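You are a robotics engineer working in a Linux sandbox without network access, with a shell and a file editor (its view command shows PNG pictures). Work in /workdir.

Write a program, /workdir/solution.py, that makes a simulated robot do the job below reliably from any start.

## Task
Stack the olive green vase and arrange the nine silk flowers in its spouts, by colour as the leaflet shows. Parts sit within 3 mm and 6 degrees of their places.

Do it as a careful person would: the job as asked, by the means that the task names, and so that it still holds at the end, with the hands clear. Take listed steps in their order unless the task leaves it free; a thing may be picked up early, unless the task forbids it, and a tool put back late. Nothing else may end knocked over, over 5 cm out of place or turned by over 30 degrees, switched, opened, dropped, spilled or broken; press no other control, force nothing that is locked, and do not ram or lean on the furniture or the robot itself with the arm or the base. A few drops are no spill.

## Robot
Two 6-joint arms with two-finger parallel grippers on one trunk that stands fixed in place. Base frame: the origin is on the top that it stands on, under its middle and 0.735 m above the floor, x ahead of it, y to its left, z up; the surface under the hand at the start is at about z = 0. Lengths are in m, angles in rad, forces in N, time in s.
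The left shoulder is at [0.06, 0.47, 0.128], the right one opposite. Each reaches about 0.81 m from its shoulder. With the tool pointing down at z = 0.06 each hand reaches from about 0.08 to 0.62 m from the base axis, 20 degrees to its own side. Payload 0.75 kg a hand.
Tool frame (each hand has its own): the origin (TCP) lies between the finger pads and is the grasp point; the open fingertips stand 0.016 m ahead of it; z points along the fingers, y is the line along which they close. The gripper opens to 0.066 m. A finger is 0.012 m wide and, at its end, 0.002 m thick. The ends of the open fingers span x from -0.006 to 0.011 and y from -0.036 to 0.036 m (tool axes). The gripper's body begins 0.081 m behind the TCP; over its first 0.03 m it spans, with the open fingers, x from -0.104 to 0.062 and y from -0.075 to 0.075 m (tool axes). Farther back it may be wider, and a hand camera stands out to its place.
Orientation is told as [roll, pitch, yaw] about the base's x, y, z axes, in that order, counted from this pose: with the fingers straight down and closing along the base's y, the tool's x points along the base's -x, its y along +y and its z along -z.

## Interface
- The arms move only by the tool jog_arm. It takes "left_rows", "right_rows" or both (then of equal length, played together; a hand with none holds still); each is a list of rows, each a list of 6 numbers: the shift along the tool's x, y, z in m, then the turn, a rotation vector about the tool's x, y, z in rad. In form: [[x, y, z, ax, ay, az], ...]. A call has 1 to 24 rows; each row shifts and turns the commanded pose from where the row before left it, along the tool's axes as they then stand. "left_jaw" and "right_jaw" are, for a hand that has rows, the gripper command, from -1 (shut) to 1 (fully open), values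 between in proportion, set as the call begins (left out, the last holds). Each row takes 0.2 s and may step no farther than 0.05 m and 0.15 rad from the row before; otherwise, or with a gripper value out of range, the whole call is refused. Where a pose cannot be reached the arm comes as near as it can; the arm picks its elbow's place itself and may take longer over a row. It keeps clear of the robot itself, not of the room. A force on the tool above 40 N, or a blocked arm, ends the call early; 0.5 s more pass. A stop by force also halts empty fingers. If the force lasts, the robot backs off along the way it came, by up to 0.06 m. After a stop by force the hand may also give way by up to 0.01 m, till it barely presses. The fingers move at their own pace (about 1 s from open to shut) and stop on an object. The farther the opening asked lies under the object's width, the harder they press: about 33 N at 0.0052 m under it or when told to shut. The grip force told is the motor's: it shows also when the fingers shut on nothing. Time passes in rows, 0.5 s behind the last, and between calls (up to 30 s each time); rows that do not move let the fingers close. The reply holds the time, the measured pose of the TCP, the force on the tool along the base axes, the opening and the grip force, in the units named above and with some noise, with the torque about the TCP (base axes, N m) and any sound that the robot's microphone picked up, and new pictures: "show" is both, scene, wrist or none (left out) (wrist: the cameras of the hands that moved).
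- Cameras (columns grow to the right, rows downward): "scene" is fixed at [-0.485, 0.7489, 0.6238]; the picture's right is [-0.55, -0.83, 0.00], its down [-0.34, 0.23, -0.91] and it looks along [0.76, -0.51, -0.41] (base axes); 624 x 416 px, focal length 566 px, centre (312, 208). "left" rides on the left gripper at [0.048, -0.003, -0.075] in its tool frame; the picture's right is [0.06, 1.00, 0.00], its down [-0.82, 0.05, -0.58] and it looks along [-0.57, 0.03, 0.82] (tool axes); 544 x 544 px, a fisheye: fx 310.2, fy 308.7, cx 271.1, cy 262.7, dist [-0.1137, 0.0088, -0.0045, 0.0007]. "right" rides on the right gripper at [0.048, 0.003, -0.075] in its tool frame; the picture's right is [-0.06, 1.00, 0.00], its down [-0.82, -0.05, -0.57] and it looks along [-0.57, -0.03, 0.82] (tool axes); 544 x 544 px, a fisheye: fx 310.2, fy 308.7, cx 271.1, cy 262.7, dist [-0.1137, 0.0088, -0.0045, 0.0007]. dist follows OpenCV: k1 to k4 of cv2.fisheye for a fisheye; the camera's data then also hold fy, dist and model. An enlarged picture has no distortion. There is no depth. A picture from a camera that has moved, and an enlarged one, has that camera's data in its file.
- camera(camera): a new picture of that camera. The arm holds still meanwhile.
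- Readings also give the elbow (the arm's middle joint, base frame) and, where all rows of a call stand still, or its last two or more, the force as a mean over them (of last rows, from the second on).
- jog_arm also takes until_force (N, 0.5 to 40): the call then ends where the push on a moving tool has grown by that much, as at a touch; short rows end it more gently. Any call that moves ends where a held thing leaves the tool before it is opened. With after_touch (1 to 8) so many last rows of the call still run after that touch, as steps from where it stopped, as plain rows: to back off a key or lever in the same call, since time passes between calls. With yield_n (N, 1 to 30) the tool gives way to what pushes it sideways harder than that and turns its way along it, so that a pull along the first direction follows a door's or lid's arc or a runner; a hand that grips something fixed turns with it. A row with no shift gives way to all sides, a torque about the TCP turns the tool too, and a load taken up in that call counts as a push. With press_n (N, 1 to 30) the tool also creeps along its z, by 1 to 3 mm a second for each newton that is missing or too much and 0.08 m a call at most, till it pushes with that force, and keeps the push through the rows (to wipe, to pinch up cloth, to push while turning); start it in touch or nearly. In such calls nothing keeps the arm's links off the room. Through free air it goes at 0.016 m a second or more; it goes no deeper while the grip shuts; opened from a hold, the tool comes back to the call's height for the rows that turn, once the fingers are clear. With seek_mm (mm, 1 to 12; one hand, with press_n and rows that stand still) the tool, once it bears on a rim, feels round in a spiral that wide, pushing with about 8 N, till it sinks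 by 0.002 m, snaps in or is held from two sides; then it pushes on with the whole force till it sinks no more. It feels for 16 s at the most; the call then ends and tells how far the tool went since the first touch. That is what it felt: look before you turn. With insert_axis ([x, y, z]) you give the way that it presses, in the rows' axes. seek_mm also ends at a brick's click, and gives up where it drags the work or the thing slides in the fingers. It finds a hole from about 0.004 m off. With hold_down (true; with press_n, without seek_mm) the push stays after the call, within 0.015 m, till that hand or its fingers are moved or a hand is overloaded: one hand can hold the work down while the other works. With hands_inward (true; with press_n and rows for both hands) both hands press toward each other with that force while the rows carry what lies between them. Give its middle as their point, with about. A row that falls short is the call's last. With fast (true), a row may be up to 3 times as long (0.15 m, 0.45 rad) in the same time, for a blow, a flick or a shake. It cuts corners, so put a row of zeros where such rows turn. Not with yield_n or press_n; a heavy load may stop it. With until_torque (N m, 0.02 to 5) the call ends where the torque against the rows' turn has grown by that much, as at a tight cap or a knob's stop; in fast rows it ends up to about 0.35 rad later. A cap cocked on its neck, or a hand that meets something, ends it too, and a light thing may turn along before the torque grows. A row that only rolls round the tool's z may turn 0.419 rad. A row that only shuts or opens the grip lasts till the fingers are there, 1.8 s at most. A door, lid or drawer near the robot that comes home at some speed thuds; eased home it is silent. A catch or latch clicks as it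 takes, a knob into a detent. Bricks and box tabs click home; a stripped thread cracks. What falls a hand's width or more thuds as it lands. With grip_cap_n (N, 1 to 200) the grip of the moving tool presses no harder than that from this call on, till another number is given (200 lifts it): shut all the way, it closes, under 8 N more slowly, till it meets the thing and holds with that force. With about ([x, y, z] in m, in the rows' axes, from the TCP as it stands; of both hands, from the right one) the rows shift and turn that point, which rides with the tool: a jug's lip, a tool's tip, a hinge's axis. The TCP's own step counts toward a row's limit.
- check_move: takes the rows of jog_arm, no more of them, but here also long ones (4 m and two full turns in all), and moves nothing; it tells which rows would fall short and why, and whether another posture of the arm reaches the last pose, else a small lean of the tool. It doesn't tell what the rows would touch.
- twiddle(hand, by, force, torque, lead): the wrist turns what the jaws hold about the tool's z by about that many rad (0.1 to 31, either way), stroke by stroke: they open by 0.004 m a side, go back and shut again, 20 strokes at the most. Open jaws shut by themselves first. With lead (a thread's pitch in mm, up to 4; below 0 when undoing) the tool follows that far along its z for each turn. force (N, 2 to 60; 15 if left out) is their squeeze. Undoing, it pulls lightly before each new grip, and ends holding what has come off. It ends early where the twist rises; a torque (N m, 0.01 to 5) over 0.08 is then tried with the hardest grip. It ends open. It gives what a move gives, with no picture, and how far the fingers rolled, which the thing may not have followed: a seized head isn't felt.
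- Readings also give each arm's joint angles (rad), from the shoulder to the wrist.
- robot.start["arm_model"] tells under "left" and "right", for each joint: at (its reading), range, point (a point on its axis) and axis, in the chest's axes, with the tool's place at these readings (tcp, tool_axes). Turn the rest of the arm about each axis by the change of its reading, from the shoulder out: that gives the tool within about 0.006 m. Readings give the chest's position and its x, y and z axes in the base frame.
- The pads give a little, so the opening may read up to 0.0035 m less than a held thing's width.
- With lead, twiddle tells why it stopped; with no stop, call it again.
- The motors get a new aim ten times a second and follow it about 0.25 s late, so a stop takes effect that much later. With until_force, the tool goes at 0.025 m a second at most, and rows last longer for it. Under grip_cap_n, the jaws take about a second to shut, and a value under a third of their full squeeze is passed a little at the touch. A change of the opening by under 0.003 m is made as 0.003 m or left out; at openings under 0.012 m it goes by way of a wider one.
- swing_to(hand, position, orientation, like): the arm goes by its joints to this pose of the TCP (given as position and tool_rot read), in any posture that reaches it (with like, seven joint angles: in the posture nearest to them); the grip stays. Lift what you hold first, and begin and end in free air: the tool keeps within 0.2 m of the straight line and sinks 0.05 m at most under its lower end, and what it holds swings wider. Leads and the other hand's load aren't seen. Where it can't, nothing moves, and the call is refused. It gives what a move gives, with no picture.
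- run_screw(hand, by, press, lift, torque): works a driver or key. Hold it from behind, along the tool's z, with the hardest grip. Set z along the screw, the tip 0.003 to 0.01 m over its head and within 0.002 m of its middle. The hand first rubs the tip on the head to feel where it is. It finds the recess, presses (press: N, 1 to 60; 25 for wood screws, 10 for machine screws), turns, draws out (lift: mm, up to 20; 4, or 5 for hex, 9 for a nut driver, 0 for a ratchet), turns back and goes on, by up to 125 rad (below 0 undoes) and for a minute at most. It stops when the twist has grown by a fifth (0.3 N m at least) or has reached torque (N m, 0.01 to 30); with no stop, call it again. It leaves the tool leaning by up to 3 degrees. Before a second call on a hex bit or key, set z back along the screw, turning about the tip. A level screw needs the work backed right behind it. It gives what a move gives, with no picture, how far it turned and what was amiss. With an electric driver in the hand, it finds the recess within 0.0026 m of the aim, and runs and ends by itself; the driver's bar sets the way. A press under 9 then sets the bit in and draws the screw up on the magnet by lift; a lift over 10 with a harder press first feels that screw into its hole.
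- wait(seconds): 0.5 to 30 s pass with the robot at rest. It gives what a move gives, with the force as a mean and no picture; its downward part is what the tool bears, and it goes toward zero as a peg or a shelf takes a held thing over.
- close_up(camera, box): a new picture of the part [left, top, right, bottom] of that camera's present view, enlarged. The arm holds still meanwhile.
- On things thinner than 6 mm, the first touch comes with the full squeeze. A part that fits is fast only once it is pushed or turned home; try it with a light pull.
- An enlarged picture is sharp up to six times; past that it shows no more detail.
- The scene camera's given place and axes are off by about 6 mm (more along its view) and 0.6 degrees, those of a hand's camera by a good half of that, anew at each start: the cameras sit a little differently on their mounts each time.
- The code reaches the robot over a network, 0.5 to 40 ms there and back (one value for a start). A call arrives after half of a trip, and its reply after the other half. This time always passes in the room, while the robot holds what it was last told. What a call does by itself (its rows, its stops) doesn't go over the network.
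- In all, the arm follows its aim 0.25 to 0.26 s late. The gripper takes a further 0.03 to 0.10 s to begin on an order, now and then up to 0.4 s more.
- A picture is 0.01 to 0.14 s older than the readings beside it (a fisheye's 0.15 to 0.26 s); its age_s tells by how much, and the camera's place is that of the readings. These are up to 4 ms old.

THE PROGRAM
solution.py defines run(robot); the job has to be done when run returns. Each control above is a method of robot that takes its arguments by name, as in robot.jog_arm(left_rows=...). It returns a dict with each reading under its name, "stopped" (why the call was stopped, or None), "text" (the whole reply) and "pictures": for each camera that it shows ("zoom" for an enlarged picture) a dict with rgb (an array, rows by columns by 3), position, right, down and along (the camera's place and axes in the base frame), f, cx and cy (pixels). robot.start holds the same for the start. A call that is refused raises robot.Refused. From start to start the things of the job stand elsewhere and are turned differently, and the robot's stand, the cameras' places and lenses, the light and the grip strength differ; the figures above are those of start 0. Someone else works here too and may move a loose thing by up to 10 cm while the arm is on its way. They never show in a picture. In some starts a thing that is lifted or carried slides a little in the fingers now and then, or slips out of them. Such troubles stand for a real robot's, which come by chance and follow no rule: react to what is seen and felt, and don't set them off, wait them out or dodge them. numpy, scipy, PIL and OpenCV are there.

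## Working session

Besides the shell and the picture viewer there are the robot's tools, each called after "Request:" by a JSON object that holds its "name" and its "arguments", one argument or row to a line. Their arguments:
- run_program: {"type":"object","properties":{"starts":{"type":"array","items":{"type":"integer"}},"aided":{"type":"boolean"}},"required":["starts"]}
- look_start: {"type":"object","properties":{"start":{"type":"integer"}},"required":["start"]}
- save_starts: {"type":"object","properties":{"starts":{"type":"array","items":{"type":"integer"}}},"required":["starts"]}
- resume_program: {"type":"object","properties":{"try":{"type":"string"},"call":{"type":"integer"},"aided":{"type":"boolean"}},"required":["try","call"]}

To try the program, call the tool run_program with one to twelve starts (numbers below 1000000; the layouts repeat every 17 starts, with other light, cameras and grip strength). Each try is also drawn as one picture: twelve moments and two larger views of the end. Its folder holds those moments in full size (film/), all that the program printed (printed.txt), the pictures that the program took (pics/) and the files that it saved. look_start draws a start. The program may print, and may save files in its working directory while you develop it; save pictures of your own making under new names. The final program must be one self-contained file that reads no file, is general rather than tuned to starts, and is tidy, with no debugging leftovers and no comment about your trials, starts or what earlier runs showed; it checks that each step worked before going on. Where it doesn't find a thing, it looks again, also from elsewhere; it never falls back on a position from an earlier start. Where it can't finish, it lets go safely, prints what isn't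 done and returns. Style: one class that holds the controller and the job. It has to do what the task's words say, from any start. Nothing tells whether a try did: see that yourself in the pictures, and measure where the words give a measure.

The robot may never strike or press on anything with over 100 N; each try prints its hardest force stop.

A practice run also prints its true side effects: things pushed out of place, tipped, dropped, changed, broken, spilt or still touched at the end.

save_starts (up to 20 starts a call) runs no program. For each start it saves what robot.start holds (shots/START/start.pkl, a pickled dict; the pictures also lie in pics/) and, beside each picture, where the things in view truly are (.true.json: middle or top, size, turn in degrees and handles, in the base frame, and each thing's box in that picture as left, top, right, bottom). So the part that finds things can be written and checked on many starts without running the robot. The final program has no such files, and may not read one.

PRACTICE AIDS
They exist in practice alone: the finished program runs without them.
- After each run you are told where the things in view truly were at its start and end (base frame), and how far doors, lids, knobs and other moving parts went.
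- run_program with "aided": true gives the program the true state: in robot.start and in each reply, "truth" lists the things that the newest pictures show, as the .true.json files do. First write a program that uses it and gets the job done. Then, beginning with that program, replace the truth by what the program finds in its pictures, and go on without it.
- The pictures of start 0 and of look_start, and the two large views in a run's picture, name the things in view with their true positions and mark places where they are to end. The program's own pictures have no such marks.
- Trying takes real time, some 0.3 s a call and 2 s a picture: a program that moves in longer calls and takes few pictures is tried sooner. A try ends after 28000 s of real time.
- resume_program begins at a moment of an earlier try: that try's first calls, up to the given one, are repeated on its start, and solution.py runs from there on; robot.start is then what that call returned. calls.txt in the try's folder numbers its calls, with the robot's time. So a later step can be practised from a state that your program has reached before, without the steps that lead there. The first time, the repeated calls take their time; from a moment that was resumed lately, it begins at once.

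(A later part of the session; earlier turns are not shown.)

```bash
cd /workdir && cat src/d_vision.py src/e_ctrl.py
```

```text
# ---------------------------------------------------------------- pictures

def lens_of(picture):
    return Record(f=np.array([picture['f'], picture.get('fy', picture['f'])], float),
                  centre=np.array([picture['cx'], picture['cy']], float) - 0.5,
                  dist=picture['dist'] if picture.get('model') == 'fisheye' else None,
                  size=np.array(picture['rgb'].shape[1::-1]))


def camera_of(picture):
    axes = np.stack([picture['right'], picture['down'], picture['along']], axis=1)
    return pose(picture['position'], Rotation.from_matrix(axes).as_matrix())


def bend(lens, angle):
    return angle * np.polyval(np.r_[lens.dist[::-1], 1], angle ** 2)


def project(lens, points):
    """Pixels of points that are given in the camera's frame."""
    points = np.asarray(points, float)
    if lens.dist is None:
        scale = 1 / np.maximum(points[..., 2], 1e-4)
    else:
        radius = length(points[..., :2]) + 1e-12
        scale = bend(lens, np.minimum(np.arctan2(radius, points[..., 2]), 1.5)) / radius
    return lens.centre + lens.f * points[..., :2] * scale[..., None]


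def rays(lens, pixels):
    """Unit directions of pixels in the camera's frame."""
    flat = (np.asarray(pixels, float) - lens.centre) / lens.f
    if lens.dist is not None:
        radius = length(flat) + 1e-12
        table = np.linspace(0, 1.4, 300)
        flat = flat * (np.tan(np.interp(radius, bend(lens, table), table)) / radius)[..., None]
    return unit(np.concatenate([flat, np.ones_like(flat[..., :1])], axis=-1))


def in_picture(lens, pixels, margin=3):
    inside = ((pixels > margin) & (pixels < lens.size - 1 - margin)).all(-1)
    if lens.dist is not None:
        inside &= length(pixels - lens.centre) < 0.94 * lens.f[0] - margin
    return inside


def pick(image, pixels):
    """An image's values at an (n, m, 2) array of pixels."""
    pixels = pixels.astype(np.float32)
    return cv2.remap(image, pixels[..., 0], pixels[..., 1], cv2.INTER_LINEAR,
                     borderMode=cv2.BORDER_REPLICATE)


def view_of(picture):
    """A picture made ready for edge finding: layers of brightness and of greenness."""
    rgb = picture['rgb']
    soft = np.log(cv2.GaussianBlur(rgb.astype(np.float32), (0, 0), 0.8) + 8)
    green = soft @ np.float32([-1.0, 1.35, -0.35])
    bright = np.sqrt(np.exp(soft) @ np.float32([0.35, 0.45, 0.2])) / 5
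    return Record(rgb=rgb, lens=lens_of(picture), camera=camera_of(picture), soft=soft,
                  layers=np.dstack([bright, green]))


def outline(lens, body, frame, screens=()):
    """Points on the edges of a body that the camera can see.

    frame is the body's pose in the camera's frame; screens are (shape, pose) pairs of
    other things that may hide it.
    """
    eye = inverse(frame)[:3, 3]
    a, b = body.points[body.edges[:, 0]], body.points[body.edges[:, 1]]
    sides = body.normals[body.faces]
    front = np.einsum('ijk,ik->ij', sides, unit(eye - a))
    drawn = np.isin(body.kinds, ('mouth', 'hole'))
    contour = (front[:, 0] > 0) != (front[:, 1] > 0)
    crease = (front.min(1) > 0) & ((sides[:, 0] * sides[:, 1]).sum(1) < 0.5)
    index = np.flatnonzero(np.where(drawn, front[:, 1] > 0.3, contour | crease))
    span = length(project(lens, carry(frame, a[index])) - project(lens, carry(frame, b[index])))
    count = np.floor(np.minimum(span, 900) / body.spacing + index * 0.618 % 1).astype(int)
    share = (np.arange(count.sum()) - np.repeat(count.cumsum() - count, count) + 0.5)
    share /= np.repeat(count, count)
    index = np.repeat(index, count)
    points = a[index] + share[:, None] * (b - a)[index]
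    tangent = unit((b - a)[index])
    outward = unit(np.cross(tangent, points - eye))
    lean = np.where(drawn[index, None], sides[index, 0], sides[index].sum(1))
    outward *= np.sign((outward * lean).sum(1))[:, None]
    seen = carry(frame, points)
    keep = (seen[:, 2] > 0.01) & in_picture(lens, project(lens, seen))
    keep &= ~crosses(body, eye, points + 0.25 * MM * unit(sides[index].sum(1)))
    behind = eye + 3 * (points + 0.7 * MM * outward - eye)
    free = contour[index] & ~crosses(body, eye, behind)
    for screen, place in screens:
        into = inverse(place) @ frame
        keep &= ~crosses(screen, carry(into, eye), carry(into, points + 0.25 * MM * outward))
        free &= ~crosses(screen, carry(into, eye), carry(into, behind))
    kinds = body.kinds[index]
    green = (free & np.isin(kinds, ('green', 'smooth', 'stem'))) | (kinds == 'mouth')
    return Record(points=points[keep], tangent=tangent[keep], outward=outward[keep],
                  green=green[keep], edge=index[keep], share=share[keep])


def on_picture(lens, edge, frame):
    """Pixels and outward pixel normals of outline points."""
    pixels = project(lens, carry(frame, edge.points))
    along = unit(project(lens, carry(frame, edge.points + 1e-4 * edge.tangent)) - pixels)
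    away = project(lens, carry(frame, edge.points + 1e-4 * edge.outward)) - pixels
    normal = along[:, ::-1] * [1, -1]
    return pixels, normal * np.sign((normal * away).sum(1))[:, None]


def edge_strength(slope, green):
    """How much outward slopes of the two layers look like edges, from 0 to 1."""
    bright, colour = np.abs(slope[..., 0]), -slope[..., 1]
    falling = np.maximum(colour, 0)
    strength = np.where(green, falling + np.minimum(0.5 * bright, 2 * falling),
                        np.hypot(bright, 0.4 * colour))
    return strength


def find_edges(view, pixels, normal, green, reach):
    """How far out along each normal the picture's edge lies, and how clear it is."""
    steps = np.arange(-int(reach) - 2, int(reach) + 3, dtype=float)
    line = pixels[:, None] + steps[:, None] * normal[:, None]
    side = normal[:, None, ::-1] * [1.5, -1.5]
    profile = sum(pick(view.layers, line + k * side) for k in (-1, 0, 1)) / 3
    strength = edge_strength((profile[:, 2:] - profile[:, :-2]) / 2, green[:, None])
    middle = strength[:, 1:-1]
    peak = (middle >= strength[:, :-2]) & (middle > strength[:, 2:])
    worth = peak * middle / (middle + 0.04) * np.exp(-0.5 * (steps[2:-2] / (0.7 * reach)) ** 2)
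    best = worth.argmax(1)
    left, top, right = (strength[np.arange(len(best)), best + k] for k in range(3))
    fine = 0.5 * (left - right) / np.minimum(left - 2 * top + right, -1e-9)
    clear = (worth.max(1) > 0) * top ** 2 / (top ** 2 + 0.025 ** 2)
    return steps[best + 2] + np.clip(fine, -0.5, 0.5), clear


def best_shift(view, pixels, normal, green, reach, step=2):
    """The shift in pixels at which an outline lies best on the picture's edges, and its score."""
    if not hasattr(view, 'slopes'):
        soft = cv2.GaussianBlur(view.layers, (0, 0), 1.3)
        view.slopes = np.dstack([cv2.Sobel(soft, -1, 1, 0), cv2.Sobel(soft, -1, 0, 1)]) / 8
    grid = np.arange(-(int(reach) // step), int(reach) // step + 1) * step
    shifts = np.stack(np.meshgrid(grid, grid), axis=-1).reshape(-1, 2)
    few = slice(None, None, max(1, len(pixels) // 150))
    slopes = pick(view.slopes, pixels[few, None] + shifts)
    x, y = (normal[few, k, None, None].astype(np.float32) for k in (0, 1))
    across = edge_strength(slopes[..., :2] * x + slopes[..., 2:] * y, green[few, None])
    along = length(slopes[..., :2] * y - slopes[..., 2:] * x)
    score = (across / (across + 2 * along + 0.025)).mean(0)
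    best = (score * (1 - 0.1 * (length(shifts) / max(reach, 1)) ** 2)).argmax()
    return shifts[best], score[best]


def pixel_rates(lens, points, normal, frame):
    """How outline points move along their normals with a twist of the body's frame."""
    base = project(lens, carry(frame, points))
    return np.stack([((project(lens, carry(nudge(frame, step), points)) - base) * normal).sum(1)
                     for step in np.eye(6) * 1e-5], axis=1) / 1e-5


def track(view, body, frame, stiffness, screens=(), search=0, reaches=(9, 6, 4, 3, 2.5)):
    """Fit a body's pose in the camera's frame to the picture.

    stiffness is the inverse covariance of the given pose, as a twist along its own axes. Glossy
    green outlines look a little too slim, which is fitted along with the pose. The result
    tells the pose, the outline's points, which of them were found and what share that is.
    """
    lens, given = view.lens, frame
    prior = block_diag(stiffness, 1.0)
    for stage, reach in enumerate(reaches):
        edge = outline(lens, body, frame, screens)
        if len(edge.points) < 12:
            return Record(frame=given, match=0.0, count=0)
        if search and not stage:
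            pixels, normal = on_picture(lens, edge, frame)
            shift, _ = best_shift(view, pixels, normal, edge.green, search)
            rates = pixel_rates(lens, edge.points, normal, frame)
            frame = nudge(frame, np.linalg.solve(rates.T @ rates / 100 + stiffness,
                                                 rates.T @ (normal @ shift) / 100))
        coarse = max(lens.f[0] * 0.25 * MM / np.median(carry(frame, edge.points)[:, 2]), 1)
        for _ in range(2):
            pixels, normal = on_picture(lens, edge, frame)
            gap, clear = find_edges(view, pixels, normal, edge.green, reach * coarse)
            rates = np.c_[pixel_rates(lens, edge.points, normal, frame), edge.green * coarse]
            drift, step = np.r_[twist_between(given, frame), 0], np.zeros(7)
            scale = 0.3 * reach * coarse
            for _ in range(4):
                weight = clear / (1 + ((gap - rates @ step) / scale) ** 2) ** 2 / (8 * scale ** 2)
                step = np.linalg.solve(rates.T @ (rates * weight[:, None]) + prior,
                                       rates.T @ (weight * gap) - prior @ drift)
            frame = nudge(frame, step[:6])
    found = (np.abs(gap - rates @ step) < 1.5 * coarse) & (clear > 0.25)
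    return Record(frame=frame, match=found.mean(), count=len(found), points=edge.points, found=found)


def tip_match(fit):
    """The share of a fitted stem's tip that was found, or of the sides next to it if that is less."""
    if not fit or not fit.count:
        return 0.0
    zones = [fit.found[np.abs(fit.points[:, 2] - middle * MM) < half * MM]
             for middle, half in ((0, 2.5), (7.5, 5))]
    return min(found.mean() if len(found) > 3 else 0.0 for found in zones)


def stiffness_of(*spread, pivot=0.0):
    """The stiffness for spreads in mm (three) and in degrees (three) about a point on the z axis."""
    lever = np.eye(6)
    lever[0, 4], lever[1, 3] = pivot, -pivot
    return lever.T @ np.diag(1 / (np.array(spread) * np.repeat([MM, DEG], 3)) ** 2) @ lever


# ---------------------------------------------------------------- first sight of things

HUES = {'white': -1.0, 'yellow': 0.2, 'orange': 0.66}
MAP_CELL = 2 * MM
MAP_GRID = np.stack(np.meshgrid(np.arange(0.0, 0.66, MAP_CELL), np.arange(-0.54, 0.54, MAP_CELL),
                                indexing='ij'), axis=-1)


def colour_map(view, height):
    """The picture's log colours laid out on a level plane at a height, and where it has any."""
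    points = carry(inverse(view.camera), np.dstack([MAP_GRID, np.full(MAP_GRID.shape[:2], height)]))
    pixels = project(view.lens, points)
    steep = unit(carry(view.camera, points) - view.camera[:3, 3])[..., 2] < -0.42
    return pick(view.soft, pixels), in_picture(view.lens, pixels) & (points[..., 2] > 0.02) & steep


def cell_of(place):
    return tuple(np.round((place - MAP_GRID[0, 0]) / MAP_CELL).astype(int))


def mean_within(layer, radius):
    """For each cell of a map, the mean over a disc around it."""
    cells = np.arange(-int(radius / MAP_CELL), int(radius / MAP_CELL) + 1) * MAP_CELL
    disc = (np.hypot(*np.meshgrid(cells, cells)) <= radius).astype(np.float32)
    return cv2.filter2D(layer.astype(np.float32), -1, disc / disc.sum())


def ring_of(layer, radius):
    """For each cell of a map, twelve values on a circle around it, in rising order."""
    angle = np.arange(12) * np.pi / 6
    steps = np.round(np.c_[np.cos(angle), np.sin(angle)] * radius / MAP_CELL).astype(int)
    return np.sort([np.roll(layer, step, axis=(0, 1)) for step in steps], axis=0)


def peaks(score, least, apart, most=12):
    """The places of a map's highest points, with their scores."""
    score, found = score.copy(), []
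    while len(found) < most and score.max() >= least:
        place = MAP_GRID[np.unravel_index(score.argmax(), score.shape)]
        found.append((place, score.max()))
        score[length(MAP_GRID - place) < apart] = -1
    return found


def flower_heads(view, height):
    """(hue, place) of what looks like a flower's head at a height.

    A marigold is a disc that is yellower than what lies around it, and its hue is how much redder
    than green it is; a daisy is a yellow dot in a ring of bright and pale petals.
    """
    colours, seen = colour_map(view, height)
    yellow = mean_within(colours @ np.float32([0.65, 0.35, -1]), 3 * MM)
    bright = mean_within(colours[..., 0], 3 * MM)
    seen = mean_within(seen, 14 * MM) > 0.99
    petals, around = ring_of(yellow, 13 * MM), ring_of(yellow, 31 * MM)
    lit = seen & (ring_of(bright, 13 * MM)[2] > 4.0)
    marigold = lit * (petals[1] > 0.7) * (petals[1] - around[7])
    daisy = lit * (petals[8] < 0.35) * (yellow - petals[10])
    heads = [(HUES['white'], place) for place, _ in peaks(daisy, 0.45, 35 * MM)]
    for place, _ in peaks(mean_within(marigold, 7 * MM), 0.25, 35 * MM):
        red, green, _ = np.median(colours[length(MAP_GRID - place) < 17 * MM], axis=0)
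        if red > green - 0.1:
            heads.append((red - green, place))
    return heads


def green_map(view, height):
    """Where a view shows green, taken to lie at a height."""
    colours, seen = colour_map(view, height)
    red, green, blue = np.moveaxis(colours, -1, 0)
    mask = seen & (0.35 * (green - blue) - red + green > 0.1) & ((green < 4.9) | (green > red))
    return mask.astype(np.float32)


def standing_guesses(green, part):
    """For each green patch of a map, its place and the poses in which a part may stand there."""
    return [(place, [upright(place, yaw * DEG) for yaw in range(0, 90, 15)])
            for place, _ in peaks(mean_within(green, part.patch), 0.35, 1.4 * part.patch, 60)]


def lying_guesses(green, part):
    """The places and poses at which the ground plan of a fallen part fits a map's green patches."""
    yaws, scores = np.arange(0, 360, 8) * DEG, []
    for yaw in yaws:
        plan = np.zeros((81, 81), np.uint8)
        for rings, kind in placed(upright((0, 0), yaw) @ part.lying, part.pieces):
            cells = np.round(rings.reshape(-1, 3)[:, 1::-1] / MAP_CELL + 40).astype(np.int32)
            if kind != 'mute':
                cv2.fillConvexPoly(plan, cv2.convexHull(cells), 1)
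        border = cv2.dilate(plan, np.ones((11, 11))) - cv2.dilate(plan, np.ones((5, 5)))
        scores.append(cv2.filter2D(green, -1, plan / plan.sum() - 2 * border / border.sum()))
    best = yaws[np.argmax(scores, axis=0)]
    return [(place, [upright(place, best[cell_of(place)]) @ part.lying])
< truncated lines 308-405 >
...t.start, name) for name in ('left', 'right')]
        self.read(robot.start)
        for arm in self.arms:
            arm.command = arm.angles.copy()
            arm.aim = tool_at(arm.chain, arm.angles)
            arm.mount = inverse(arm.aim) @ camera_of(robot.start['pictures'][arm.name])
        self.base, self.base_moved, self.looked_over = None, False, False
        self.items, self.holders, self.lost, self.slots = [], [], [], []
        self.setbacks = 0

    @staticmethod
    def new_arm(start, name):
        return Record(name=name, chain=chain_of(start, name), offset=np.zeros(6), load=None,
                      lens=lens_of(start['pictures'][name]), side=1 if name == 'left' else -1,
                      heading=np.zeros(6), bias=np.zeros(6), way_out=None, mount_match=0.0, shut=False)

    # ------------------------------------------------------------ readings and motion

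    def read(self, reply):
        """Take in a reply; the finer reading of the tool's pose sharpens the joint angles."""
        for arm in self.arms:
            arm.readings = list(reply[arm.name + '_joint angles'])
            angles = np.array(arm.readings)[arm.chain.real]
            told = Rotation.from_euler('xyz', reply[arm.name + '_tool_rot']).as_matrix() @ TOOL_DOWN
            tool = tool_at(arm.chain, angles)
            miss = np.r_[reply[arm.name + '_position'] - tool[:3, 3],
                         turn_vector(told @ tool[:3, :3].T), np.zeros(6)]
            rates = np.vstack([jacobian(arm.chain, angles, tool[:3, 3]), np.eye(6)])
            weight = np.repeat([1 / 0.1, 1 / 0.5, 1 / 0.8], [3, 3, 6])
            arm.angles = angles + np.linalg.lstsq(rates * weight[:, None], miss * weight)[0]
            arm.opening = reply[arm.name + '_opening']
            arm.force = np.array(reply[arm.name + '_wrist_force'])

    @staticmethod
    def posture(arm):
        """The true joint angles, as well as they are known."""
        return arm.angles + arm.offset

    def tool(self, arm):
        return tool_at(arm.chain, self.posture(arm))

    def send(self, arm, commands, opening=None, **options):
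        """Play joint commands as rows; a stop raises a setback."""
        rows, aim = [], arm.aim
        for start, end in zip([arm.command, *commands], commands):
            whole = twist_between(aim, tool_at(arm.chain, end))
            count = int(max(length(whole[:3]) / 0.042, length(whole[3:]) / 0.13)) + 1
            for target in tool_at(arm.chain, np.linspace(start, end, count + 1)[1:]):
                rows.append(twist_between(aim, target).tolist())
                aim = target
        if opening is not None:
            arm.shut = not opening
            options[arm.name + '_jaw'] = float(np.clip(2 * opening / FULL_OPENING - 1, -1, 1))
        size = -(-len(rows) // -(-len(rows) // 24))
        for first in range(0, len(rows), size):
            reply = self.robot.jog_arm(**{arm.name + '_rows': rows[first:first + size]}, **options)
            self.read(reply)
            if reply['stopped']:
                self.hold_still(arm)
                raise self.Setback(f"the {arm.name} arm {reply['stopped']}")
        arm.command, arm.aim = np.array(commands[-1]), aim

    def hold_still(self, arm):
        """Command the pose that an arm has, since after a stop its command is not known."""
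        arm.heading, arm.bias = np.zeros(6), np.zeros(6)
        arm.command = arm.angles + self.lead(arm, arm.angles, arm.heading)
        arm.aim = tool_at(arm.chain, arm.command)
        orientation = Rotation.from_matrix(arm.aim[:3, :3] @ TOOL_DOWN).as_euler('xyz')
        self.read(self.robot.swing_to(hand=arm.name, position=arm.aim[:3, 3].tolist(),
                                      orientation=orientation.tolist(), like=arm.readings))

    @staticmethod
    def lead(arm, angles, heading):
        """How far the commands must run ahead of joints that turn this way.

        It makes up for friction and sag, which at the shoulder grow with the arm's lever.
        """
        links = link_frames(arm.chain, angles)
        middle = (carry(links[1], arm.chain.points[2]) + carry(links[2], arm.chain.points[4])
                  + (links[5] @ arm.chain.tool)[:3, 3]) / 3
        lever = length((middle - arm.chain.points[1])[:2])
        friction = np.array([2.2, 6.5 + 28 * lever, 6, 1.8, 3, 1.8])
        return (friction * heading + np.array([0, 9.6 - 46 * lever, -2, 0, 0, 0])) * 1e-3 + arm.bias

    def follow(self, arm, postures, learn=0.6, **options):
        """Move through postures, and learn from the miss at the end what the lead lacks."""
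        path = np.vstack([arm.angles, np.array(postures) - arm.offset])
        mark, commands = path[0], []
        for here, there in zip(path, path[1:]):
            moved = np.abs(there - mark) > 1e-3
            ahead = np.where(moved, there, path[-1]) - mark
            heading = np.where(np.abs(ahead) > 1e-3, np.sign(ahead), arm.heading)
            if not commands and (heading != arm.heading)[:3].any():
                commands.append(here + self.lead(arm, here, heading))
            mark, arm.heading = np.where(moved, there, mark), heading
            commands.append(there + self.lead(arm, there, heading))
        self.send(arm, commands + commands[-1:], **options)
        arm.bias += learn * np.clip(path[-1] - arm.angles, -0.02, 0.02)

    def glide(self, arm, target, step=12 * MM, point=(0, 0, 0), within=None, **options):
        """Move the tool along a straight line, steering back to it after each step.

        With within, go on till a point of the tool is that near its aim.
        """
        start = self.tool(arm)
        whole = twist_between(start, target)
        count = int(max(length(whole[:3]) / step, length(whole[3:]) / (6 * step))) + 1
        for k in range(1, count + (4 if within else 1)):
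            goal = solve_arm(arm.chain, nudge(start, whole * min(k / count, 1)))
            if goal is None or np.abs(goal - self.posture(arm)).max() > 0.5:
                raise self.Setback(f'the {arm.name} arm cannot reach its aim')
            self.follow(arm, [goal], **options)
            if k >= count and within and length(carry(self.tool(arm), point) - carry(target, point)) < within:
                break

    def other(self, arm):
        return self.arms[arm is self.arms[0]]

    def set_jaws(self, arm, opening, rows):
        self.send(arm, [arm.command] * rows, opening)

    def slacken(self, arm):
        """Take the push off a hand without moving it."""
        arm.heading = np.zeros(6)
        self.send(arm, [arm.angles + self.lead(arm, arm.angles, arm.heading)])

    # ------------------------------------------------------------ keeping clear

    def things(self, ignore=()):
        """The known things that are in no hand."""
        ignore = [*ignore, *(arm.load.thing for arm in self.arms if arm.load)]
        return [thing for thing in (self.base, *self.items)
                if thing and not any(thing is other for other in ignore)]

    def arm_beads(self, arm, postures, opening, load=None):
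        """Centres and radii of balls that cover an arm and its load, for a stack of postures."""
        links = link_frames(arm.chain, postures)
        hand = hand_beads(opening)
        if load:
            hand = np.vstack([hand, balls_at(load.frame, load.part)])
        shoulder, elbow, wrist = arm.chain.points[[1, 2, 4]] / MM
        groups = [(links[:, 5] @ arm.chain.tool, hand), (links[:, 2], beads(elbow, wrist, 38, 8)),
                  (links[:, 1], beads(shoulder, elbow, 50, 6))]
        centres = [balls[:, :3] @ frames[:, :3, :3].transpose(0, 2, 1) + frames[:, None, :3, 3]
                   for frames, balls in groups]
        return np.concatenate(centres, axis=1), np.hstack([balls[:, 3] for _, balls in groups])

    def obstacles(self, arm, ignore=(), other_arm=True):
        balls = [STAND] + [balls_at(thing.frame, thing.part)
                           for thing in self.things(ignore) + self.holders + self.lost]
        if other_arm:
            other = self.other(arm)
            centres, radii = self.arm_beads(other, [self.posture(other)], other.opening, other.load)
            balls.append(np.c_[centres[0], radii + 15 * MM])
        return np.vstack(balls)

    def clearance(self, arm, postures, obstacles, opening, load=None, floor=BOARD_TOP):
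        """The least gap in each posture to obstacles, the table and what stands behind the kit."""
        centres, radii = self.arm_beads(arm, postures, opening, load)
        gaps = []
        for balls in centres:
            apart = (balls ** 2).sum(1)[:, None] + (obstacles[:, :3] ** 2).sum(1)
            apart = np.sqrt(np.maximum(apart - 2 * balls @ obstacles[:, :3].T, 0))
            gaps.append((apart - obstacles[:, 3] - radii[:, None]).min())
        gaps = np.minimum(gaps, (centres[..., 2] - radii).min(1) - floor)
        if self.holders:
            ahead = turn(UP * self.board_yaw())[:, 0]
            edge = max(holder.frame[:3, 3] @ ahead for holder in self.holders) + 0.10
            free = np.maximum(edge - centres @ ahead, centres[..., 2] - 0.28) - radii
            gaps = np.minimum(gaps, free.min(1))
        return gaps

    def board_yaw(self):
        """The turn of the board, told by the square holders on it."""
        return np.angle(sum(np.exp(4j * yaw_of(holder.frame)) for holder in self.holders)) / 4

    @staticmethod
    def ease(arm, postures):
        """How far postures keep from the joints' limits, a straight elbow and a straight wrist."""
        postures = np.atleast_2d(postures)
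        low, high = arm.chain.limits.T
        return np.minimum(np.minimum(postures - low, high - postures).min(1) - 0.1,
                          np.minimum(postures[:, 4] - 0.3, postures[:, 2] - 0.55)).min()

    def room(self, arm, tool, obstacles):
        """The clearance of an arm at a tool pose; none if its joints are not at ease there."""
        posture = solve_arm(arm.chain, tool)
        if posture is None or self.ease(arm, posture) < 0:
            return 0.0
        return self.clearance(arm, [posture], obstacles, arm.opening if arm.load else FULL_OPENING, arm.load)[0]

    @staticmethod
    def spread_out(corners, step):
        """Postures along straight stretches in joint space, about a step of the hand apart."""
        return np.vstack([np.linspace(a, b, int(length((b - a) * JOINT_REACH) / step) + 2)[1:]
                          for a, b in zip(corners, corners[1:])])

    def raised(self, arm, posture, extra):
        """A posture, others with the hand lifted or drawn back, and extra ones strewn among those."""
        tool = tool_at(arm.chain, posture)
        home = unit((arm.chain.points[1] - tool[:3, 3]) * [1, 1, 0])
        tools = [shifted(tool, UP * lift + home * back - tool[:3, 2] * out) for lift, back, out in
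                 ((0.07, 0, 0), (0.14, 0, 0), (0.02, 0, 0.07), (0.1, 0, 0.06), (0.21, 0.05, 0))]
        strewn = self.dice.normal(size=(extra, 6)) * np.repeat([0.04, 0.25], 3)
        tools += [nudge(tools[k % 5], twist) for k, twist in enumerate(strewn)]
        found = [solve_arm(arm.chain, tool) for tool in tools]
        return [posture] + [other for other in found if other is not None
                            and self.ease(arm, other) > -0.12 and np.abs(other - posture).max() < 1.6]

    def route(self, arm, goal, opening, effort):
        """The corners of a short way to a posture that keeps clear of everything, or None.

        With more effort it tries more corners and then does with narrower margins.
        """
        start, obstacles = self.posture(arm), self.obstacles(arm)
        ends = self.clearance(arm, [start, goal], obstacles, opening, arm.load)
        extra, share = ((0, 1.0), (100, 1.0), (150, 0.6), (200, 0.25))[effort]
        checked = {}

        def free(a, b):
            key = (a.tobytes(), b.tobytes())
            if key not in checked:
                postures = self.spread_out([a, b], 12 * MM)
                places = tool_at(arm.chain, postures)[:, :3, 3]
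                needed = np.full(len(postures), 25 * MM)
                for end, gap in zip((start, goal), ends):
                    away = length(places - tool_at(arm.chain, end)[:3, 3])
                    needed = np.minimum(needed, min(gap, 15 * MM) - 2 * MM + 0.12 * away)
                gaps = self.clearance(arm, postures, obstacles, opening, arm.load)
                checked[key] = (gaps >= np.minimum(needed, needed * share)).all()
            return checked[key]

        high = solve_arm(arm.chain, pose([0.22, arm.side * 0.24, 0.35], axes_along(
            [0.4, -0.5 * arm.side, -0.75], -UP)))
        firsts = [first for first in self.raised(arm, start, extra) if free(start, first)]
        lasts = [last for last in self.raised(arm, goal, extra) if free(last, goal)]
        ways = [[start, first, *middle, last, goal]
                for first in firsts for last in lasts for middle in ([], [high])]
        ways = [[a for a, b in zip(way, way[1:] + [None]) if a is not b] for way in ways]
        ways.sort(key=lambda way: length(np.diff(way, axis=0) * JOINT_REACH).sum())
        ways = ways[::len(ways) // 150 + 1]
        return next((way for way in ways if all(free(a, b) for a, b in zip(way, way[1:]))), None)

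    def travel(self, arm, *targets, opening=None, needed=True):
        """Go to the first of some tool poses to which there is a clear way; gives its index or None."""
        goals = [solve_arm(arm.chain, target) for target in targets]
        found = ((index, self.route(arm, goal, max(arm.opening, opening or 0), effort))
                 for effort in range(4) for index, goal in enumerate(goals) if goal is not None)
        index, way = next((entry for entry in found if entry[1]), (None, None))
        if not way:
            if not needed:
                return None
            raise self.Setback(f'the {arm.name} arm finds no clear way')
        postures = self.spread_out(way, 2 * MM)
        share = np.linspace(0, 1, len(postures) // 14 + 4)[1:]
        share = 0.45 * share + 0.55 * share ** 2 * (3 - 2 * share)
        arm.bias, arm.way_out = arm.bias / 2, None
        self.follow(arm, postures[np.round(share * (len(postures) - 1)).astype(int)], opening=opening)
        if np.abs(self.posture(arm) - way[-1]).max() > 0.12:
            raise self.Setback(f'the {arm.name} arm did not arrive')
        return index

    @staticmethod
    def rest_pose(arm):
        return pose([0.24, arm.side * 0.33, 0.3], axes_along([0.3, -0.25 * arm.side, -1], -UP))

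    def strayed(self, arm):
        return length(self.tool(arm)[:3, 3] - self.rest_pose(arm)[:3, 3])

    def make_room(self, arm=None):
        """Send every arm but this one to its place of rest."""
        for other in self.arms:
            if other is not arm and self.strayed(other) > 30 * MM:
                self.travel(other, self.rest_pose(other))
```

```bash
cd /workdir && sed -n 305,371p src/d_vision.py && sed -n 1,36p src/e_ctrl.py && cat src/f_see.py
```

```text
        scores.append(cv2.filter2D(green, -1, plan / plan.sum() - 2 * border / border.sum()))
    best = yaws[np.argmax(scores, axis=0)]
    return [(place, [upright(place, best[cell_of(place)]) @ part.lying])
            for place, _ in peaks(np.max(scores, axis=0), 0.2, 30 * MM, 30)]


def hidden(screens, eye, point):
    return any(crosses(screen, carry(inverse(place), eye), carry(inverse(place), [point]))[0]
               for screen, place in screens)


def upright(place, yaw=0.0, height=BOARD_TOP):
    return pose([place[0], place[1], height], turn(UP * yaw))


def lies(frame):
    return frame[2, 2] < 0.5


def yaw_of(frame):
    return np.arctan2(frame[1, 0], frame[0, 0])


def best_fit(view, body, guesses, stiffness, screens=(), reach=20 * MM, keep=2, persist=0):
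    """The best fit of a body among guessed poses in the base frame, or None.

    reach is how far the guesses may be off across the line of sight. So many of them are kept and
    fitted, and while no fit is good they are all fitted on from where they got, up to persist times.
    """
    into = inverse(view.camera)
    screens = [(screen, into @ place) for screen, place in screens]
    ranked = []
    for guess in guesses:
        frame = into @ guess
        edge = outline(view.lens, body, frame, screens)
        if len(edge.points) >= 12:
            pixels, normal = on_picture(view.lens, edge, frame)
            search = min(view.lens.f[0] * reach / np.median(carry(frame, edge.points)[:, 2]), 90)
            step = 2 if search < 50 else 3
            ranked.append((best_shift(view, pixels, normal, edge.green, search, step)[1],
                           frame, search))
    ranked.sort(key=lambda entry: -entry[0])
    fits = [track(view, body, frame, stiffness, screens, search)
            for _, frame, search in ranked[:keep]]
    if not fits:
        return None
    for _ in range(persist):
        if max(fit.match for fit in fits) < 0.78:
            fits += [track(view, body, fit.frame, stiffness, screens, 30, (16, 10, 6, 4, 3, 2.5))
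                     for fit in fits[-keep:]]
    fit = max(fits, key=lambda fit: fit.match)
    fit.place = view.camera @ fit.frame
    return fit


def find_tip(view, frame, pivot, screens):
    """The fit of a held stem, slid along itself if need be till its tip shows."""
    stiffness, fits = stiffness_of(0.7, 1.5, 1.2, 1.5, 0.8, 3, pivot=pivot), []
    for slide in sorted(np.arange(-15, 25, 3) * MM, key=abs):
        fits.append(best_fit(view, STEM, [lifted(frame, slide)], stiffness, screens, reach=2.5 * MM))
        if tip_match(fits[-1]) > (0.75 if slide else 0.55):
            return fits[-1]
    return fits[0]


def good(fit, match):
    return bool(fit) and fit.match > match


# ---------------------------------------------------------------- the controller and the job

# How far each joint's true angle may lie from its reading.
OFFSET_SPREAD = np.array([1.0, 0.7, 0.7, 3.0, 1.0, 3.0]) * DEG
# How far the hand moves with each joint, roughly, for each radian.
JOINT_REACH = np.array([0.5, 0.5, 0.4, 0.25, 0.25, 0.2])
FULL_OPENING = 66 * MM
TOOL_DOWN = np.diag([-1.0, 1.0, -1.0])
HOPELESS = -1000.0
# Shifts of the aim for one try after another at setting a thing in.
ASIDES = np.array([(0, 0), (0, 0), (1, 0), (-1, 0)]) * 1.2 * MM
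# How far above its seat a thing may be seen and still count as home.
SEATED = 2.2 * MM
# After so many setbacks without a part getting to its place, the job is given up.
MOST_SETBACKS = 12


def top_worth(options):
    """The worth of the best of some options, each a tuple that begins with its worth."""
    return max((option[0] for option in options), default=HOPELESS)


class Florist:
    """Stacks the vase and arranges the flowers, steering by the hands' cameras."""

    class Setback(Exception):
        """A step did not work out and has to be tried anew."""

    def __init__(self, robot):
        self.robot = robot
        self.dice = np.random.default_rng(0)
        self.arms = [self.new_arm(robot.start, name) for name in ('left', 'right')]
        self.read(robot.start)
        for arm in self.arms:

    # ------------------------------------------------------------ looking

    def camera(self, arm):
        return self.tool(arm) @ arm.mount

    def look(self, arm, points=None, margin=16):
        """A picture from a hand, enlarged around points of the base frame if any are given."""
        if points is None:
            picture = self.robot.camera(camera=arm.name)['pictures'][arm.name]
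        else:
            seen = carry(inverse(self.camera(arm)), points)
            pixels = project(arm.lens, seen[unit(seen)[:, 2] > min(0.62, unit(seen)[:, 2].max() - 0.1)])
            low = np.clip(pixels.min(0) - margin, 8, arm.lens.size - 108)
            high = np.clip(pixels.max(0) + margin, low + 100, arm.lens.size - 8)
            box = [int(value) for value in (*low, *high)]
            picture = self.robot.close_up(camera=arm.name, box=box)['pictures']['zoom']
        view = view_of(picture)
        view.camera, view.arm, view.angles = self.camera(arm), arm, arm.angles.copy()
        view.opening = arm.opening
        return view

    def screens(self, view, ignore=()):
        """What may hide things in a view, as (shape, pose in the base frame) pairs."""
        found = [(thing.part.shape, thing.frame) for thing in self.things(ignore)]
        tool, load = view.camera @ inverse(view.arm.mount), view.arm.load
        found.append((fingers(view.opening, whole=True), tool))
        if load and not any(load.thing is other for other in ignore):
            found.append((load.part.shape, tool @ load.frame))
        return found

    def viewpoint(self, arm, target, swing, dip, distance):
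        """The tool pose that shows a point between and ahead of the fingers.

        The line of sight is swung from the shoulder's direction and dips by these degrees.
        """
        level = turn(UP * swing * DEG) @ unit((target - arm.chain.points[1]) * [1, 1, 0])
        sight = level * np.cos(dip * DEG) - UP * np.sin(dip * DEG)
        axes = axes_along(sight, -UP) @ turn([0, 0.3, 0])
        return pose(target - sight * distance - axes @ arm.mount[:3, 3], axes)

    def go_and_see(self, arm, target, swing, dip, distance):
        """Bring a free hand's camera to a viewpoint above the kit; False if it cannot get there."""
        tool = self.viewpoint(arm, np.asarray(target, float), swing, dip, distance)
        if arm.load or tool[2, 3] < 0.18 or self.room(arm, tool, self.obstacles(arm, other_arm=False)) < 20 * MM:
            return False
        self.make_room(arm)
        return self.travel(arm, tool, opening=FULL_OPENING, needed=False) is not None

    def fit_camera(self, arm):
        """Find where the camera sits on its hand from the sight of the fingertips."""
        tips = carry(self.tool(arm), [[x, y, 0.016] for x in (0.016, -0.02) for y in (-0.05, 0.05)])
        view = self.look(arm, tips)
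        guesses = [shifted(inverse(arm.mount), UP * depth * MM) for depth in (-8, -4, 0, 4, 8)]
        fit = max((track(view, fingers(arm.opening), guess, stiffness_of(5, 5, 5, 0.1, 0.1, 0.1),
                         search=45, reaches=(14, 9, 6, 4, 3, 2.5)) for guess in guesses),
                  key=lambda fit: fit.match)
        if fit.match > arm.mount_match:
            arm.mount, arm.mount_match = inverse(fit.frame), fit.match

    def find_part(self, view, part, body, lying=False, slack=1.0, ignore=()):
        """Search a view for a part that stands or lies about; its pose or None."""
        height = BOARD_TOP + (carry(part.lying, UP * part.middle)[2] if lying else part.middle)
        screens, green = self.screens(view, ignore), green_map(view, height)
        patches = [poses for place, poses in (lying_guesses if lying else standing_guesses)(green, part)
                   if all(length(place - thing.frame[:2, 3]) > thing.part.width + (not lying) * part.width
                          for thing in self.things(ignore))
                   and not hidden(screens, view.camera[:3, 3], np.r_[place, height])]
        tilt = 1 + 2 * slack
        stiffness = (stiffness_of(6, 15, 15, 8, 2, 3, pivot=part.middle) if lying
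                     else stiffness_of(25, 25, 3 + 9 * slack, tilt, tilt, 10))
        fit = best_fit(view, body, sum(patches[:8], []), stiffness, screens,
                       reach=(12 if lying else 25) * MM, keep=4)
        if not good(fit, 0.55):
            return None
        view = self.look(view.arm, carry(fit.place, body.points), margin=20)
        fit = best_fit(view, body, self.turned(fit.place, (0, -8, 8)), stiffness,
                       self.screens(view, ignore), reach=8 * MM, persist=2)
        if not good(fit, 0.68) or fit.count < 60 or (part is FLOWER and tip_match(fit) < 0.5):
            return None
        if not lying:
            return upright(fit.place[:3, 3], yaw_of(fit.place))
        return fit.place if abs(carry(fit.place, UP * part.middle)[2] - height) < 22 * MM else None

    def handy_first(self):
        """The arms, first the one that is away from its place of rest."""
        return sorted(self.arms, key=lambda arm: -self.strayed(arm))

    def sweep(self):
        """Look over the work area from ever more viewpoints, giving a view from each."""
        rounds = [((0.29, 0.12, 0, 72), (0.33, 0.25, -30, 66)),
                  ((0.22, 0.2, 10, 62), (0.38, 0.22, 15, 62), (0.2, 0.1, -20, 80)),
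                  ((0.3, 0.1, -45, 58), (0.3, 0.1, 45, 58), (0.42, 0.0, 0, 62), (0.3, 0.38, -20, 75))]
        for viewpoints in rounds:
            for arm in self.handy_first():
                for x, y, swing, dip in viewpoints:
                    if self.go_and_see(arm, [x, arm.side * y, 0.05], -arm.side * swing, dip, 0.33):
                        yield self.look(arm)

    def circle(self, height, distance):
        """Go round the vase with one hand's camera after the other, giving the arm at each stop."""
        for arm in self.handy_first():
            for swing, dip in ((0, 62), (-50, 42), (-15, 36), (25, 38), (55, 52)):
                middle = carry(self.base.frame, UP * height)
                if self.go_and_see(arm, middle, arm.side * swing, dip, distance):
                    yield arm

    def find_base(self):
        """Search for the base with whatever is stacked on it; its pose."""
        body, ignore = self.stack()[0], [self.base] + [slot.thing for slot in self.slots]
        for view in self.sweep():
            frame = self.find_part(view, BASE, body, ignore=ignore)
            if frame is not None:
                return frame
        raise self.Setback('the vase base was not found')

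    def calibrate(self):
        """Find the base, view it from many postures, and fit the joints' offsets to that."""
        for arm in self.arms:
            self.fit_camera(arm)
        self.base = self.new_thing(BASE, self.find_base())
        sightings = []
        for arm in self.circle(BASE.middle, 0.265):
            if arm.mount_match < 0.9:
                self.fit_camera(arm)
            view = self.look(arm, carry(self.base.frame, BASE.shape.points), margin=28)
            fit = best_fit(view, BASE.shape, self.turned(self.base.frame, (0, -6, 6)),
                           stiffness_of(15, 15, 12, 3, 3, 5), self.screens(view, [self.base]),
                           reach=35 * MM, keep=3, persist=4)
            if good(fit, 0.72):
                sightings.append((arm, view.angles, fit.frame))
                self.fit_offsets(sightings)
        if min(sum(seen[0] is arm for seen in sightings) for arm in self.arms) < 2:
            raise self.Setback('the vase base was not seen well enough')

    @staticmethod
    def turned(frame, degrees):
        """A frame turned about the vertical by each of some angles."""
        return [pose(frame[:3, 3], turn(UP * angle * DEG) @ frame[:3, :3]) for angle in degrees]

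    def fit_offsets(self, sightings):
        """Fit the joints' offsets and the base's place to all sightings of the base."""
        def misses(values):
            base = upright(values[12:14], values[15], values[14])
            out = [values[:12] / np.tile(OFFSET_SPREAD, 2), [(values[14] - BOARD_TOP) / MM]]
            for arm, angles, frame in sightings:
                offset = values[:6] if arm is self.arms[0] else values[6:12]
                out.append(twist_between(tool_at(arm.chain, angles + offset),
                                         base @ inverse(arm.mount @ frame))
                           / np.repeat([1.5 * MM, 0.5 * DEG], 3))
            return np.hstack(out)

        start = np.r_[self.arms[0].offset, self.arms[1].offset, self.base.frame[:3, 3],
                      yaw_of(self.base.frame)]
        values = least_squares(misses, start, loss='soft_l1', f_scale=2, x_scale=0.01, ftol=1e-4).x
        self.arms[0].offset, self.arms[1].offset = values[:6], values[6:12]
        self.base.frame = upright(values[12:14], values[15])

    def new_thing(self, part, frame, in_holder=True, hue=None):
        """A thing as it is found; once it is set into the vase it has a slot."""
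        holder = None
        if part.holder and in_holder:
            holder = Record(part=part.holder, frame=frame)
            self.holders = [holder] + [other for other in self.holders
                                       if length(other.frame[:2, 3] - frame[:2, 3]) > 25 * MM]
        return Record(part=part, frame=frame, holder=holder, slot=None, arm=None, quality=0.0,
                      colour=None, hues=[] if hue is None else [hue])

    @staticmethod
    def relocate(thing, frame):
        thing.frame = frame
        if thing.holder:
            thing.holder.frame = frame

    def note_flowers(self, view):
        """Add the flowers in a view whose heads stand on stems in holders, or place them better."""
        for hue, place in flower_heads(view, BOARD_TOP + HEAD_HEIGHT):
            steepness = unit(view.camera[:3, 3] - np.r_[place, BOARD_TOP + HEAD_HEIGHT])[2]
            known = [thing for thing in self.things() if length(thing.frame[:2, 3] - place) < 35 * MM]
            if steepness < 0.54 or any(not (thing.holder and thing.hues)
                                       or abs(np.mean(thing.hues) - hue) > 0.5 for thing in known):
                continue
            fit = best_fit(view, FLOWER.standing, [upright(place, yaw * DEG) for yaw in range(0, 90, 10)],
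                           stiffness_of(6, 6, 1.5, 0.4, 0.4, 8), self.screens(view, known),
                           reach=9 * MM, keep=3)
            if not good(fit, 0.72) or fit.count < 19:
                continue
            frame = upright(fit.place[:3, 3], yaw_of(fit.place))
            if not known:
                known = [self.new_thing(FLOWER, frame)]
                self.items += known
            known[0].hues.append(hue)
            quality = fit.match ** 2 * fit.count * steepness
            if quality > known[0].quality:
                known[0].quality = quality
                self.relocate(known[0], frame)

    def name_colours(self):
        """Tell the loose flowers' colours by their hues; of a full set of marigolds, by their order."""
        flowers = sorted((thing for thing in self.loose() if thing.hues), key=lambda t: np.mean(t.hues))
        for flower in flowers:
            flower.colour = min(HUES, key=lambda name: abs(HUES[name] - np.mean(flower.hues)))
        marigolds = [flower for flower in flowers if flower.colour != 'white']
        wanted = sorted((slot.colour for slot in self.slots
                         if not slot.thing and slot.colour in ('yellow', 'orange')), key=HUES.get)
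        if len(wanted) == len(marigolds):
            for flower, colour in zip(marigolds, wanted):
                flower.colour = colour

    def missing(self):
        """An open slot for each kind of thing of which too few have been found."""
        kinds = {(slot.part.name, slot.colour): self.of_kind(slot.part, slot.colour) for slot in self.slots}
        return [slots[0] for slots, things in kinds.values() if len(slots) > len(things)]

    def survey(self, fallen):
        """Look for what the open slots lack, standing as it was laid out, or also fallen over."""
        for view in self.sweep():
            self.note_flowers(view)
            self.name_colours()
            for slot in self.missing():
                part = slot.part
                body = part.shape if fallen else part.standing
                frame = None if part is FLOWER else self.find_part(view, part, body, slack=0)
                if frame is None and fallen and part.lying is not None:
                    frame = self.find_part(view, part, body, lying=True)
                if frame is not None:
                    self.items.append(self.new_thing(part, frame, not fallen, HUES.get(slot.colour)))
                    self.name_colours()
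            if not self.missing():
                self.lost = []
                return
        self.setbacks += 3
        raise self.Setback('not found: ' + ', '.join(map(self.name_of, self.missing())))

    @staticmethod
    def name_of(slot):
        return f"{slot.colour or 'the'} {slot.part.name}"

    def forget(self, thing):
        """Have a loose thing searched for anew; till it is found, the arms avoid its old place."""
        if not thing.slot:
            self.items = [other for other in self.items if other is not thing]
            self.lost.append(thing)
```

```bash
cd /workdir && cat src/g_plan.py src/i_main.py src/z_run.py
```

```text
    # ------------------------------------------------------------ planning

    def make_slots(self):
        """The places to fill, in the base's frame and in the leaflet's steps.

        The base's marigolds go by the diagonals as seen from the robot: yellow far left and
        near right, orange far right and near left.
        """
        tier = lifted(BASE_SOCKET, -TIER.depth)
        neck = lifted(tier @ TIER_SOCKET, -NECK.depth)
        places = [(2, 1, BASE_SOCKET, TIER, None), (3, 2, tier @ TIER_SOCKET, NECK, None),
                  (4, 3, neck @ NECK_MOUTH, FLOWER, 'orange')]
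        places += [(5, 2, tier @ mouth, FLOWER, 'white') for mouth in TIER_MOUTHS]
        for mouth in BASE_MOUTHS:
            ahead, left, _ = self.base.frame[:3, :3] @ mouth[:3, 3]
            places.append((6, 1, mouth, FLOWER, 'yellow' if ahead * left > 0 else 'orange'))
        slots = []
        for step, after, mouth, part, colour in places:
            sag = turn([0, STEM_SAG * (mouth[2, 2] < 0.99), 0])
            rest = lifted(mouth, -part.depth / 2) @ lifted(pose(axes=sag), -part.depth / 2)
            slots.append(Record(step=step, after=after, seat=lifted(mouth, -part.depth), rest=rest,
                                part=part, colour=colour, thing=None, arm=None, checked=False, redone=0))
        return slots

    def settle(self, frame):
        """Take the base to stand at a pose, and with it all that sits in it."""
        self.base.frame = frame
        for slot in self.slots:
            if slot.thing:
                slot.thing.frame = frame @ slot.rest

    def worth(self, arm, tools, obstacles, opening, floor):
        """How good a row of tool poses is, by the room around the arm and the ease of its joints.

        After setbacks, chance has a say too, so that the next try differs from the last.
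        """
        postures = [solve_arm(arm.chain, tool) for tool in tools]
        if any(posture is None for posture in postures) or np.ptp(postures, axis=0).max() > 1:
            return -np.inf
        ease = self.ease(arm, postures)
        gap = self.clearance(arm, postures, obstacles, opening, floor=floor).min() if ease > 0 else 0
        if gap < 2 * MM:
            return -np.inf
        twist = np.abs(np.array(postures)[:, [3, 5]]).max(0).sum()
        stretch = max(1.25 - postures[0][2], 0)
        return (np.log(min(gap, 22 * MM) / (22 * MM)) + 2.5 * min(ease, 0.4) - 0.12 * twist
                - 1.5 * stretch + self.dice.normal() * 0.08 * max(self.setbacks - 1, 0))

    @staticmethod
    def way_up(frame):
        """The direction in which a part is lifted from a pose."""
        return UP if lies(frame) else frame[:3, 2]

    def spins(self, arm, part, frame, grasp, obstacles):
        """The turns about a part's axis at which it can be taken from a pose or set there.

        Gives (worth, degrees) pairs, the best first.
        """
        within = carry(inverse(frame), obstacles[:, :3])
        obstacles = obstacles[(length(within[:, :2]) > 8 * MM) | (within[:, 2] > 60 * MM)]
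        floor = min(BOARD_TOP, carry(frame, part.shape.points)[:, 2].min())
        options = []
        for spin in part.spins:
            tool = spun(frame, spin) @ grasp
            tools = [tool, lifted(tool, -part.approach),
                     shifted(tool, self.way_up(frame) * (part.lift + 15 * MM))]
            options.append((self.worth(arm, tools, obstacles, part.opening, floor), spin))
        return sorted((option for option in options if option[0] > -np.inf), reverse=True)

    def loose(self):
        return [thing for thing in self.items if not thing.slot]

    @staticmethod
    def grasps(things):
        part = things[0].part
        return part.low_grasps if any(lies(thing.frame) for thing in things) else part.grasps

    def spins_to_take(self, arm, thing, grasp, later=False):
        """Turns for a thing, now or later, when the other loose things are gone."""
        obstacles = self.obstacles(arm, self.loose() if later else [thing], False)
        return self.spins(arm, thing.part, thing.frame, grasp, obstacles)

    def spins_to_set(self, arm, slot, grasp, thing=None):
        """Turns for a slot, now for a thing or else later, when it is the last of its step."""
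        balls = [balls_at(self.base.frame @ other.rest, other.part) for other in self.slots
                 if not thing and other is not slot and other.step <= slot.step and not other.thing]
        balls.append(self.obstacles(arm, [thing] if thing else self.loose(), False))
        return self.spins(arm, slot.part, self.base.frame @ slot.seat, grasp, np.vstack(balls))

    def of_kind(self, part, colour):
        """The open slots and the loose things of a kind."""
        slots = [slot for slot in self.slots if not slot.thing]
        return [[one for one in group if one.part is part and one.colour == colour]
                for group in (slots, self.loose())]

    def share_out(self, slots, things):
        """Pair slots with things, and note in both which arm had best deal with them."""
        ways = [(arm, grasp) for arm in self.arms for grasp in self.grasps(things)]
        takes = [[top_worth(self.spins_to_take(arm, thing, grasp, later=True)) for arm, grasp in ways]
                 for thing in things]
        sets = [[top_worth(self.spins_to_set(arm, slot, grasp)) for arm, grasp in ways] for slot in slots]
        worths = np.array(sets)[:, None] + takes
        for i, j in zip(*linear_sum_assignment(-worths.max(2))):
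            slots[i].arm = things[j].arm = ways[worths[i, j].argmax()][0]

    def moves(self, step, slots, things):
        """(worth, slot, thing, arm, grasp) for a step.

        Fallen things come first, if need be only to be laid down elsewhere. To depart from the
        sharing out costs worth.
        """
        self.share_out(slots, things)
        slots = [slot for slot in slots if slot.step == step]
        for arm, grasp in itertools.product(self.arms, self.grasps(things)):
            takes = [top_worth(self.spins_to_take(arm, thing, grasp)) - 8 * (thing.arm is not arm)
                     + 40 * lies(thing.frame) for thing in things]
            for slot in slots if max(takes) > HOPELESS / 2 else ():
                thing = things[int(np.argmax(takes))]
                worth = top_worth(self.spins_to_set(arm, slot, grasp, thing)) - 8 * (slot.arm is not arm)
                yield max(takes) + worth, slot, thing, arm, grasp
        for arm, thing in itertools.product(self.arms, things):
            slot = max(slots, key=lambda slot: slot.arm is arm)
            for grasp in thing.part.spare_grasps if lies(thing.frame) else ():
                yield top_worth(self.spins_to_take(arm, thing, grasp)) + 15, slot, thing, arm, grasp

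    def choose(self):
        """The easiest move of the next step, or while that is blocked, of the last that can be done."""
        slots = [slot for slot in self.slots if not slot.thing
                 and all(other.thing for other in self.slots if other.step == slot.after)]
        steps = sorted({slot.step for slot in slots})
        for step in steps[:1] + steps[:0:-1]:
            kinds = {slot.colour: slot.part for slot in slots if slot.step == step}
            moves = [move for colour, part in kinds.items()
                     for move in self.moves(step, *self.of_kind(part, colour))]
            if top_worth(moves) > HOPELESS / 2:
                break
        return self.easiest(moves)

    def handy_place(self, arm):
        """A free place between the holders, to lay the load down and take it again for its slot."""
        load, obstacles = arm.load, self.obstacles(arm, other_arm=False)
        ways = [(other, grasp) for other in self.arms for grasp in load.part.low_grasps
                if self.spins_to_set(other, load.slot, grasp, load.thing)]
        places = [(a.frame[:2, 3] + b.frame[:2, 3]) / 2 for a, b in itertools.combinations(self.holders, 2)]
        places.sort(key=lambda place: -(length(obstacles[:, :2] - place) - obstacles[:, 3]).min())
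        options = []
        for place, yaw in itertools.product(places[:14], range(0, 360, 30)):
            frame = upright(place, yaw * DEG) @ load.part.lying
            for worth, spin in self.spins(arm, load.part, frame, inverse(load.frame), obstacles)[:1]:
                again = [option for other, grasp in ways
                         for option in self.spins(other, load.part, frame, grasp, obstacles)]
                options.append((worth + 2 * top_worth(again), spun(frame, spin)))
        return self.easiest(options)[0] if top_worth(options) > HOPELESS / 2 else load.origin

    def easiest(self, moves):
        if top_worth(moves) < HOPELESS / 2:
            raise self.Setback('no hand can get at the next part')
        return max(moves, key=lambda move: move[0])[1:]

    # ------------------------------------------------------------ the whole job

    def back_off(self):
        """After a setback, leave close quarters the way the hands came."""
        for arm in self.arms:
            if arm.load and not self.grips(arm, arm.load.part):
                self.release(arm)
            elif arm.shut and not arm.load:
                self.set_jaws(arm, max(arm.opening + 10 * MM, FLOWER.opening), rows=3)
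            if arm.way_out is not None:
                self.glide(arm, arm.way_out)

    def find_base_again(self):
        """Search for the vase; of its four alike turns, take the one nearest to the last."""
        frame = self.find_base()
        turned_by = wrapped(4 * (yaw_of(frame) - yaw_of(self.base.frame))) / 4
        self.settle(upright(frame[:2, 3], yaw_of(self.base.frame) + turned_by))
        self.base_moved = False

    def advance(self):
        """Do the next thing that the job needs; False when there is none."""
        loaded = [arm for arm in self.arms if arm.load]
        unchecked = [slot for slot in self.slots if slot.thing and not slot.checked]
        if not self.slots:
            self.calibrate()
            self.slots = self.make_slots()
        elif self.base_moved:
            self.find_base_again()
        elif loaded:
            self.deliver(loaded[0])
        elif unchecked:
            self.inspect(unchecked)
        elif self.missing():
            self.survey(fallen=bool(self.lost) or self.setbacks > 1)
        elif not all(slot.thing for slot in self.slots):
            self.take(*self.choose())
        elif not self.looked_over:
            self.make_room()
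            self.looked_over = True
            for slot in self.slots:
                slot.checked = slot.part is not FLOWER
        else:
            return False
        return True

    def attempt(self, action):
        """Run an action; False if it met with a setback."""
        try:
            action()
        except (self.Setback, self.robot.Refused) as trouble:
            print('Setback:', trouble)
            self.setbacks += 1
            return False
        return True

    def work(self):
        while self.setbacks < MOST_SETBACKS and self.advance():
            pass

    def run(self):
        """Do the job, leave the hands empty and clear, and tell what is not done."""
        for _ in range(4 * MOST_SETBACKS):
            if self.attempt(self.work):
                break
            self.attempt(self.back_off) or self.attempt(self.back_off)
        for arm in self.arms:
            if arm.load and not self.attempt(lambda: self.put_back(arm)) and arm.load:
                self.attempt(lambda: self.release(arm))
        self.attempt(self.make_room) or self.attempt(self.make_room)
        undone = [f'{self.name_of(slot)} (step {slot.step})' for slot in self.slots
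                  if not (slot.thing and slot.checked)]
        if undone or not self.slots:
            print('Not done:', ', '.join(undone) or 'everything')
        else:
            print('The vase is stacked and the nine flowers are arranged.')


def run(robot):
    Florist(robot).run()
```

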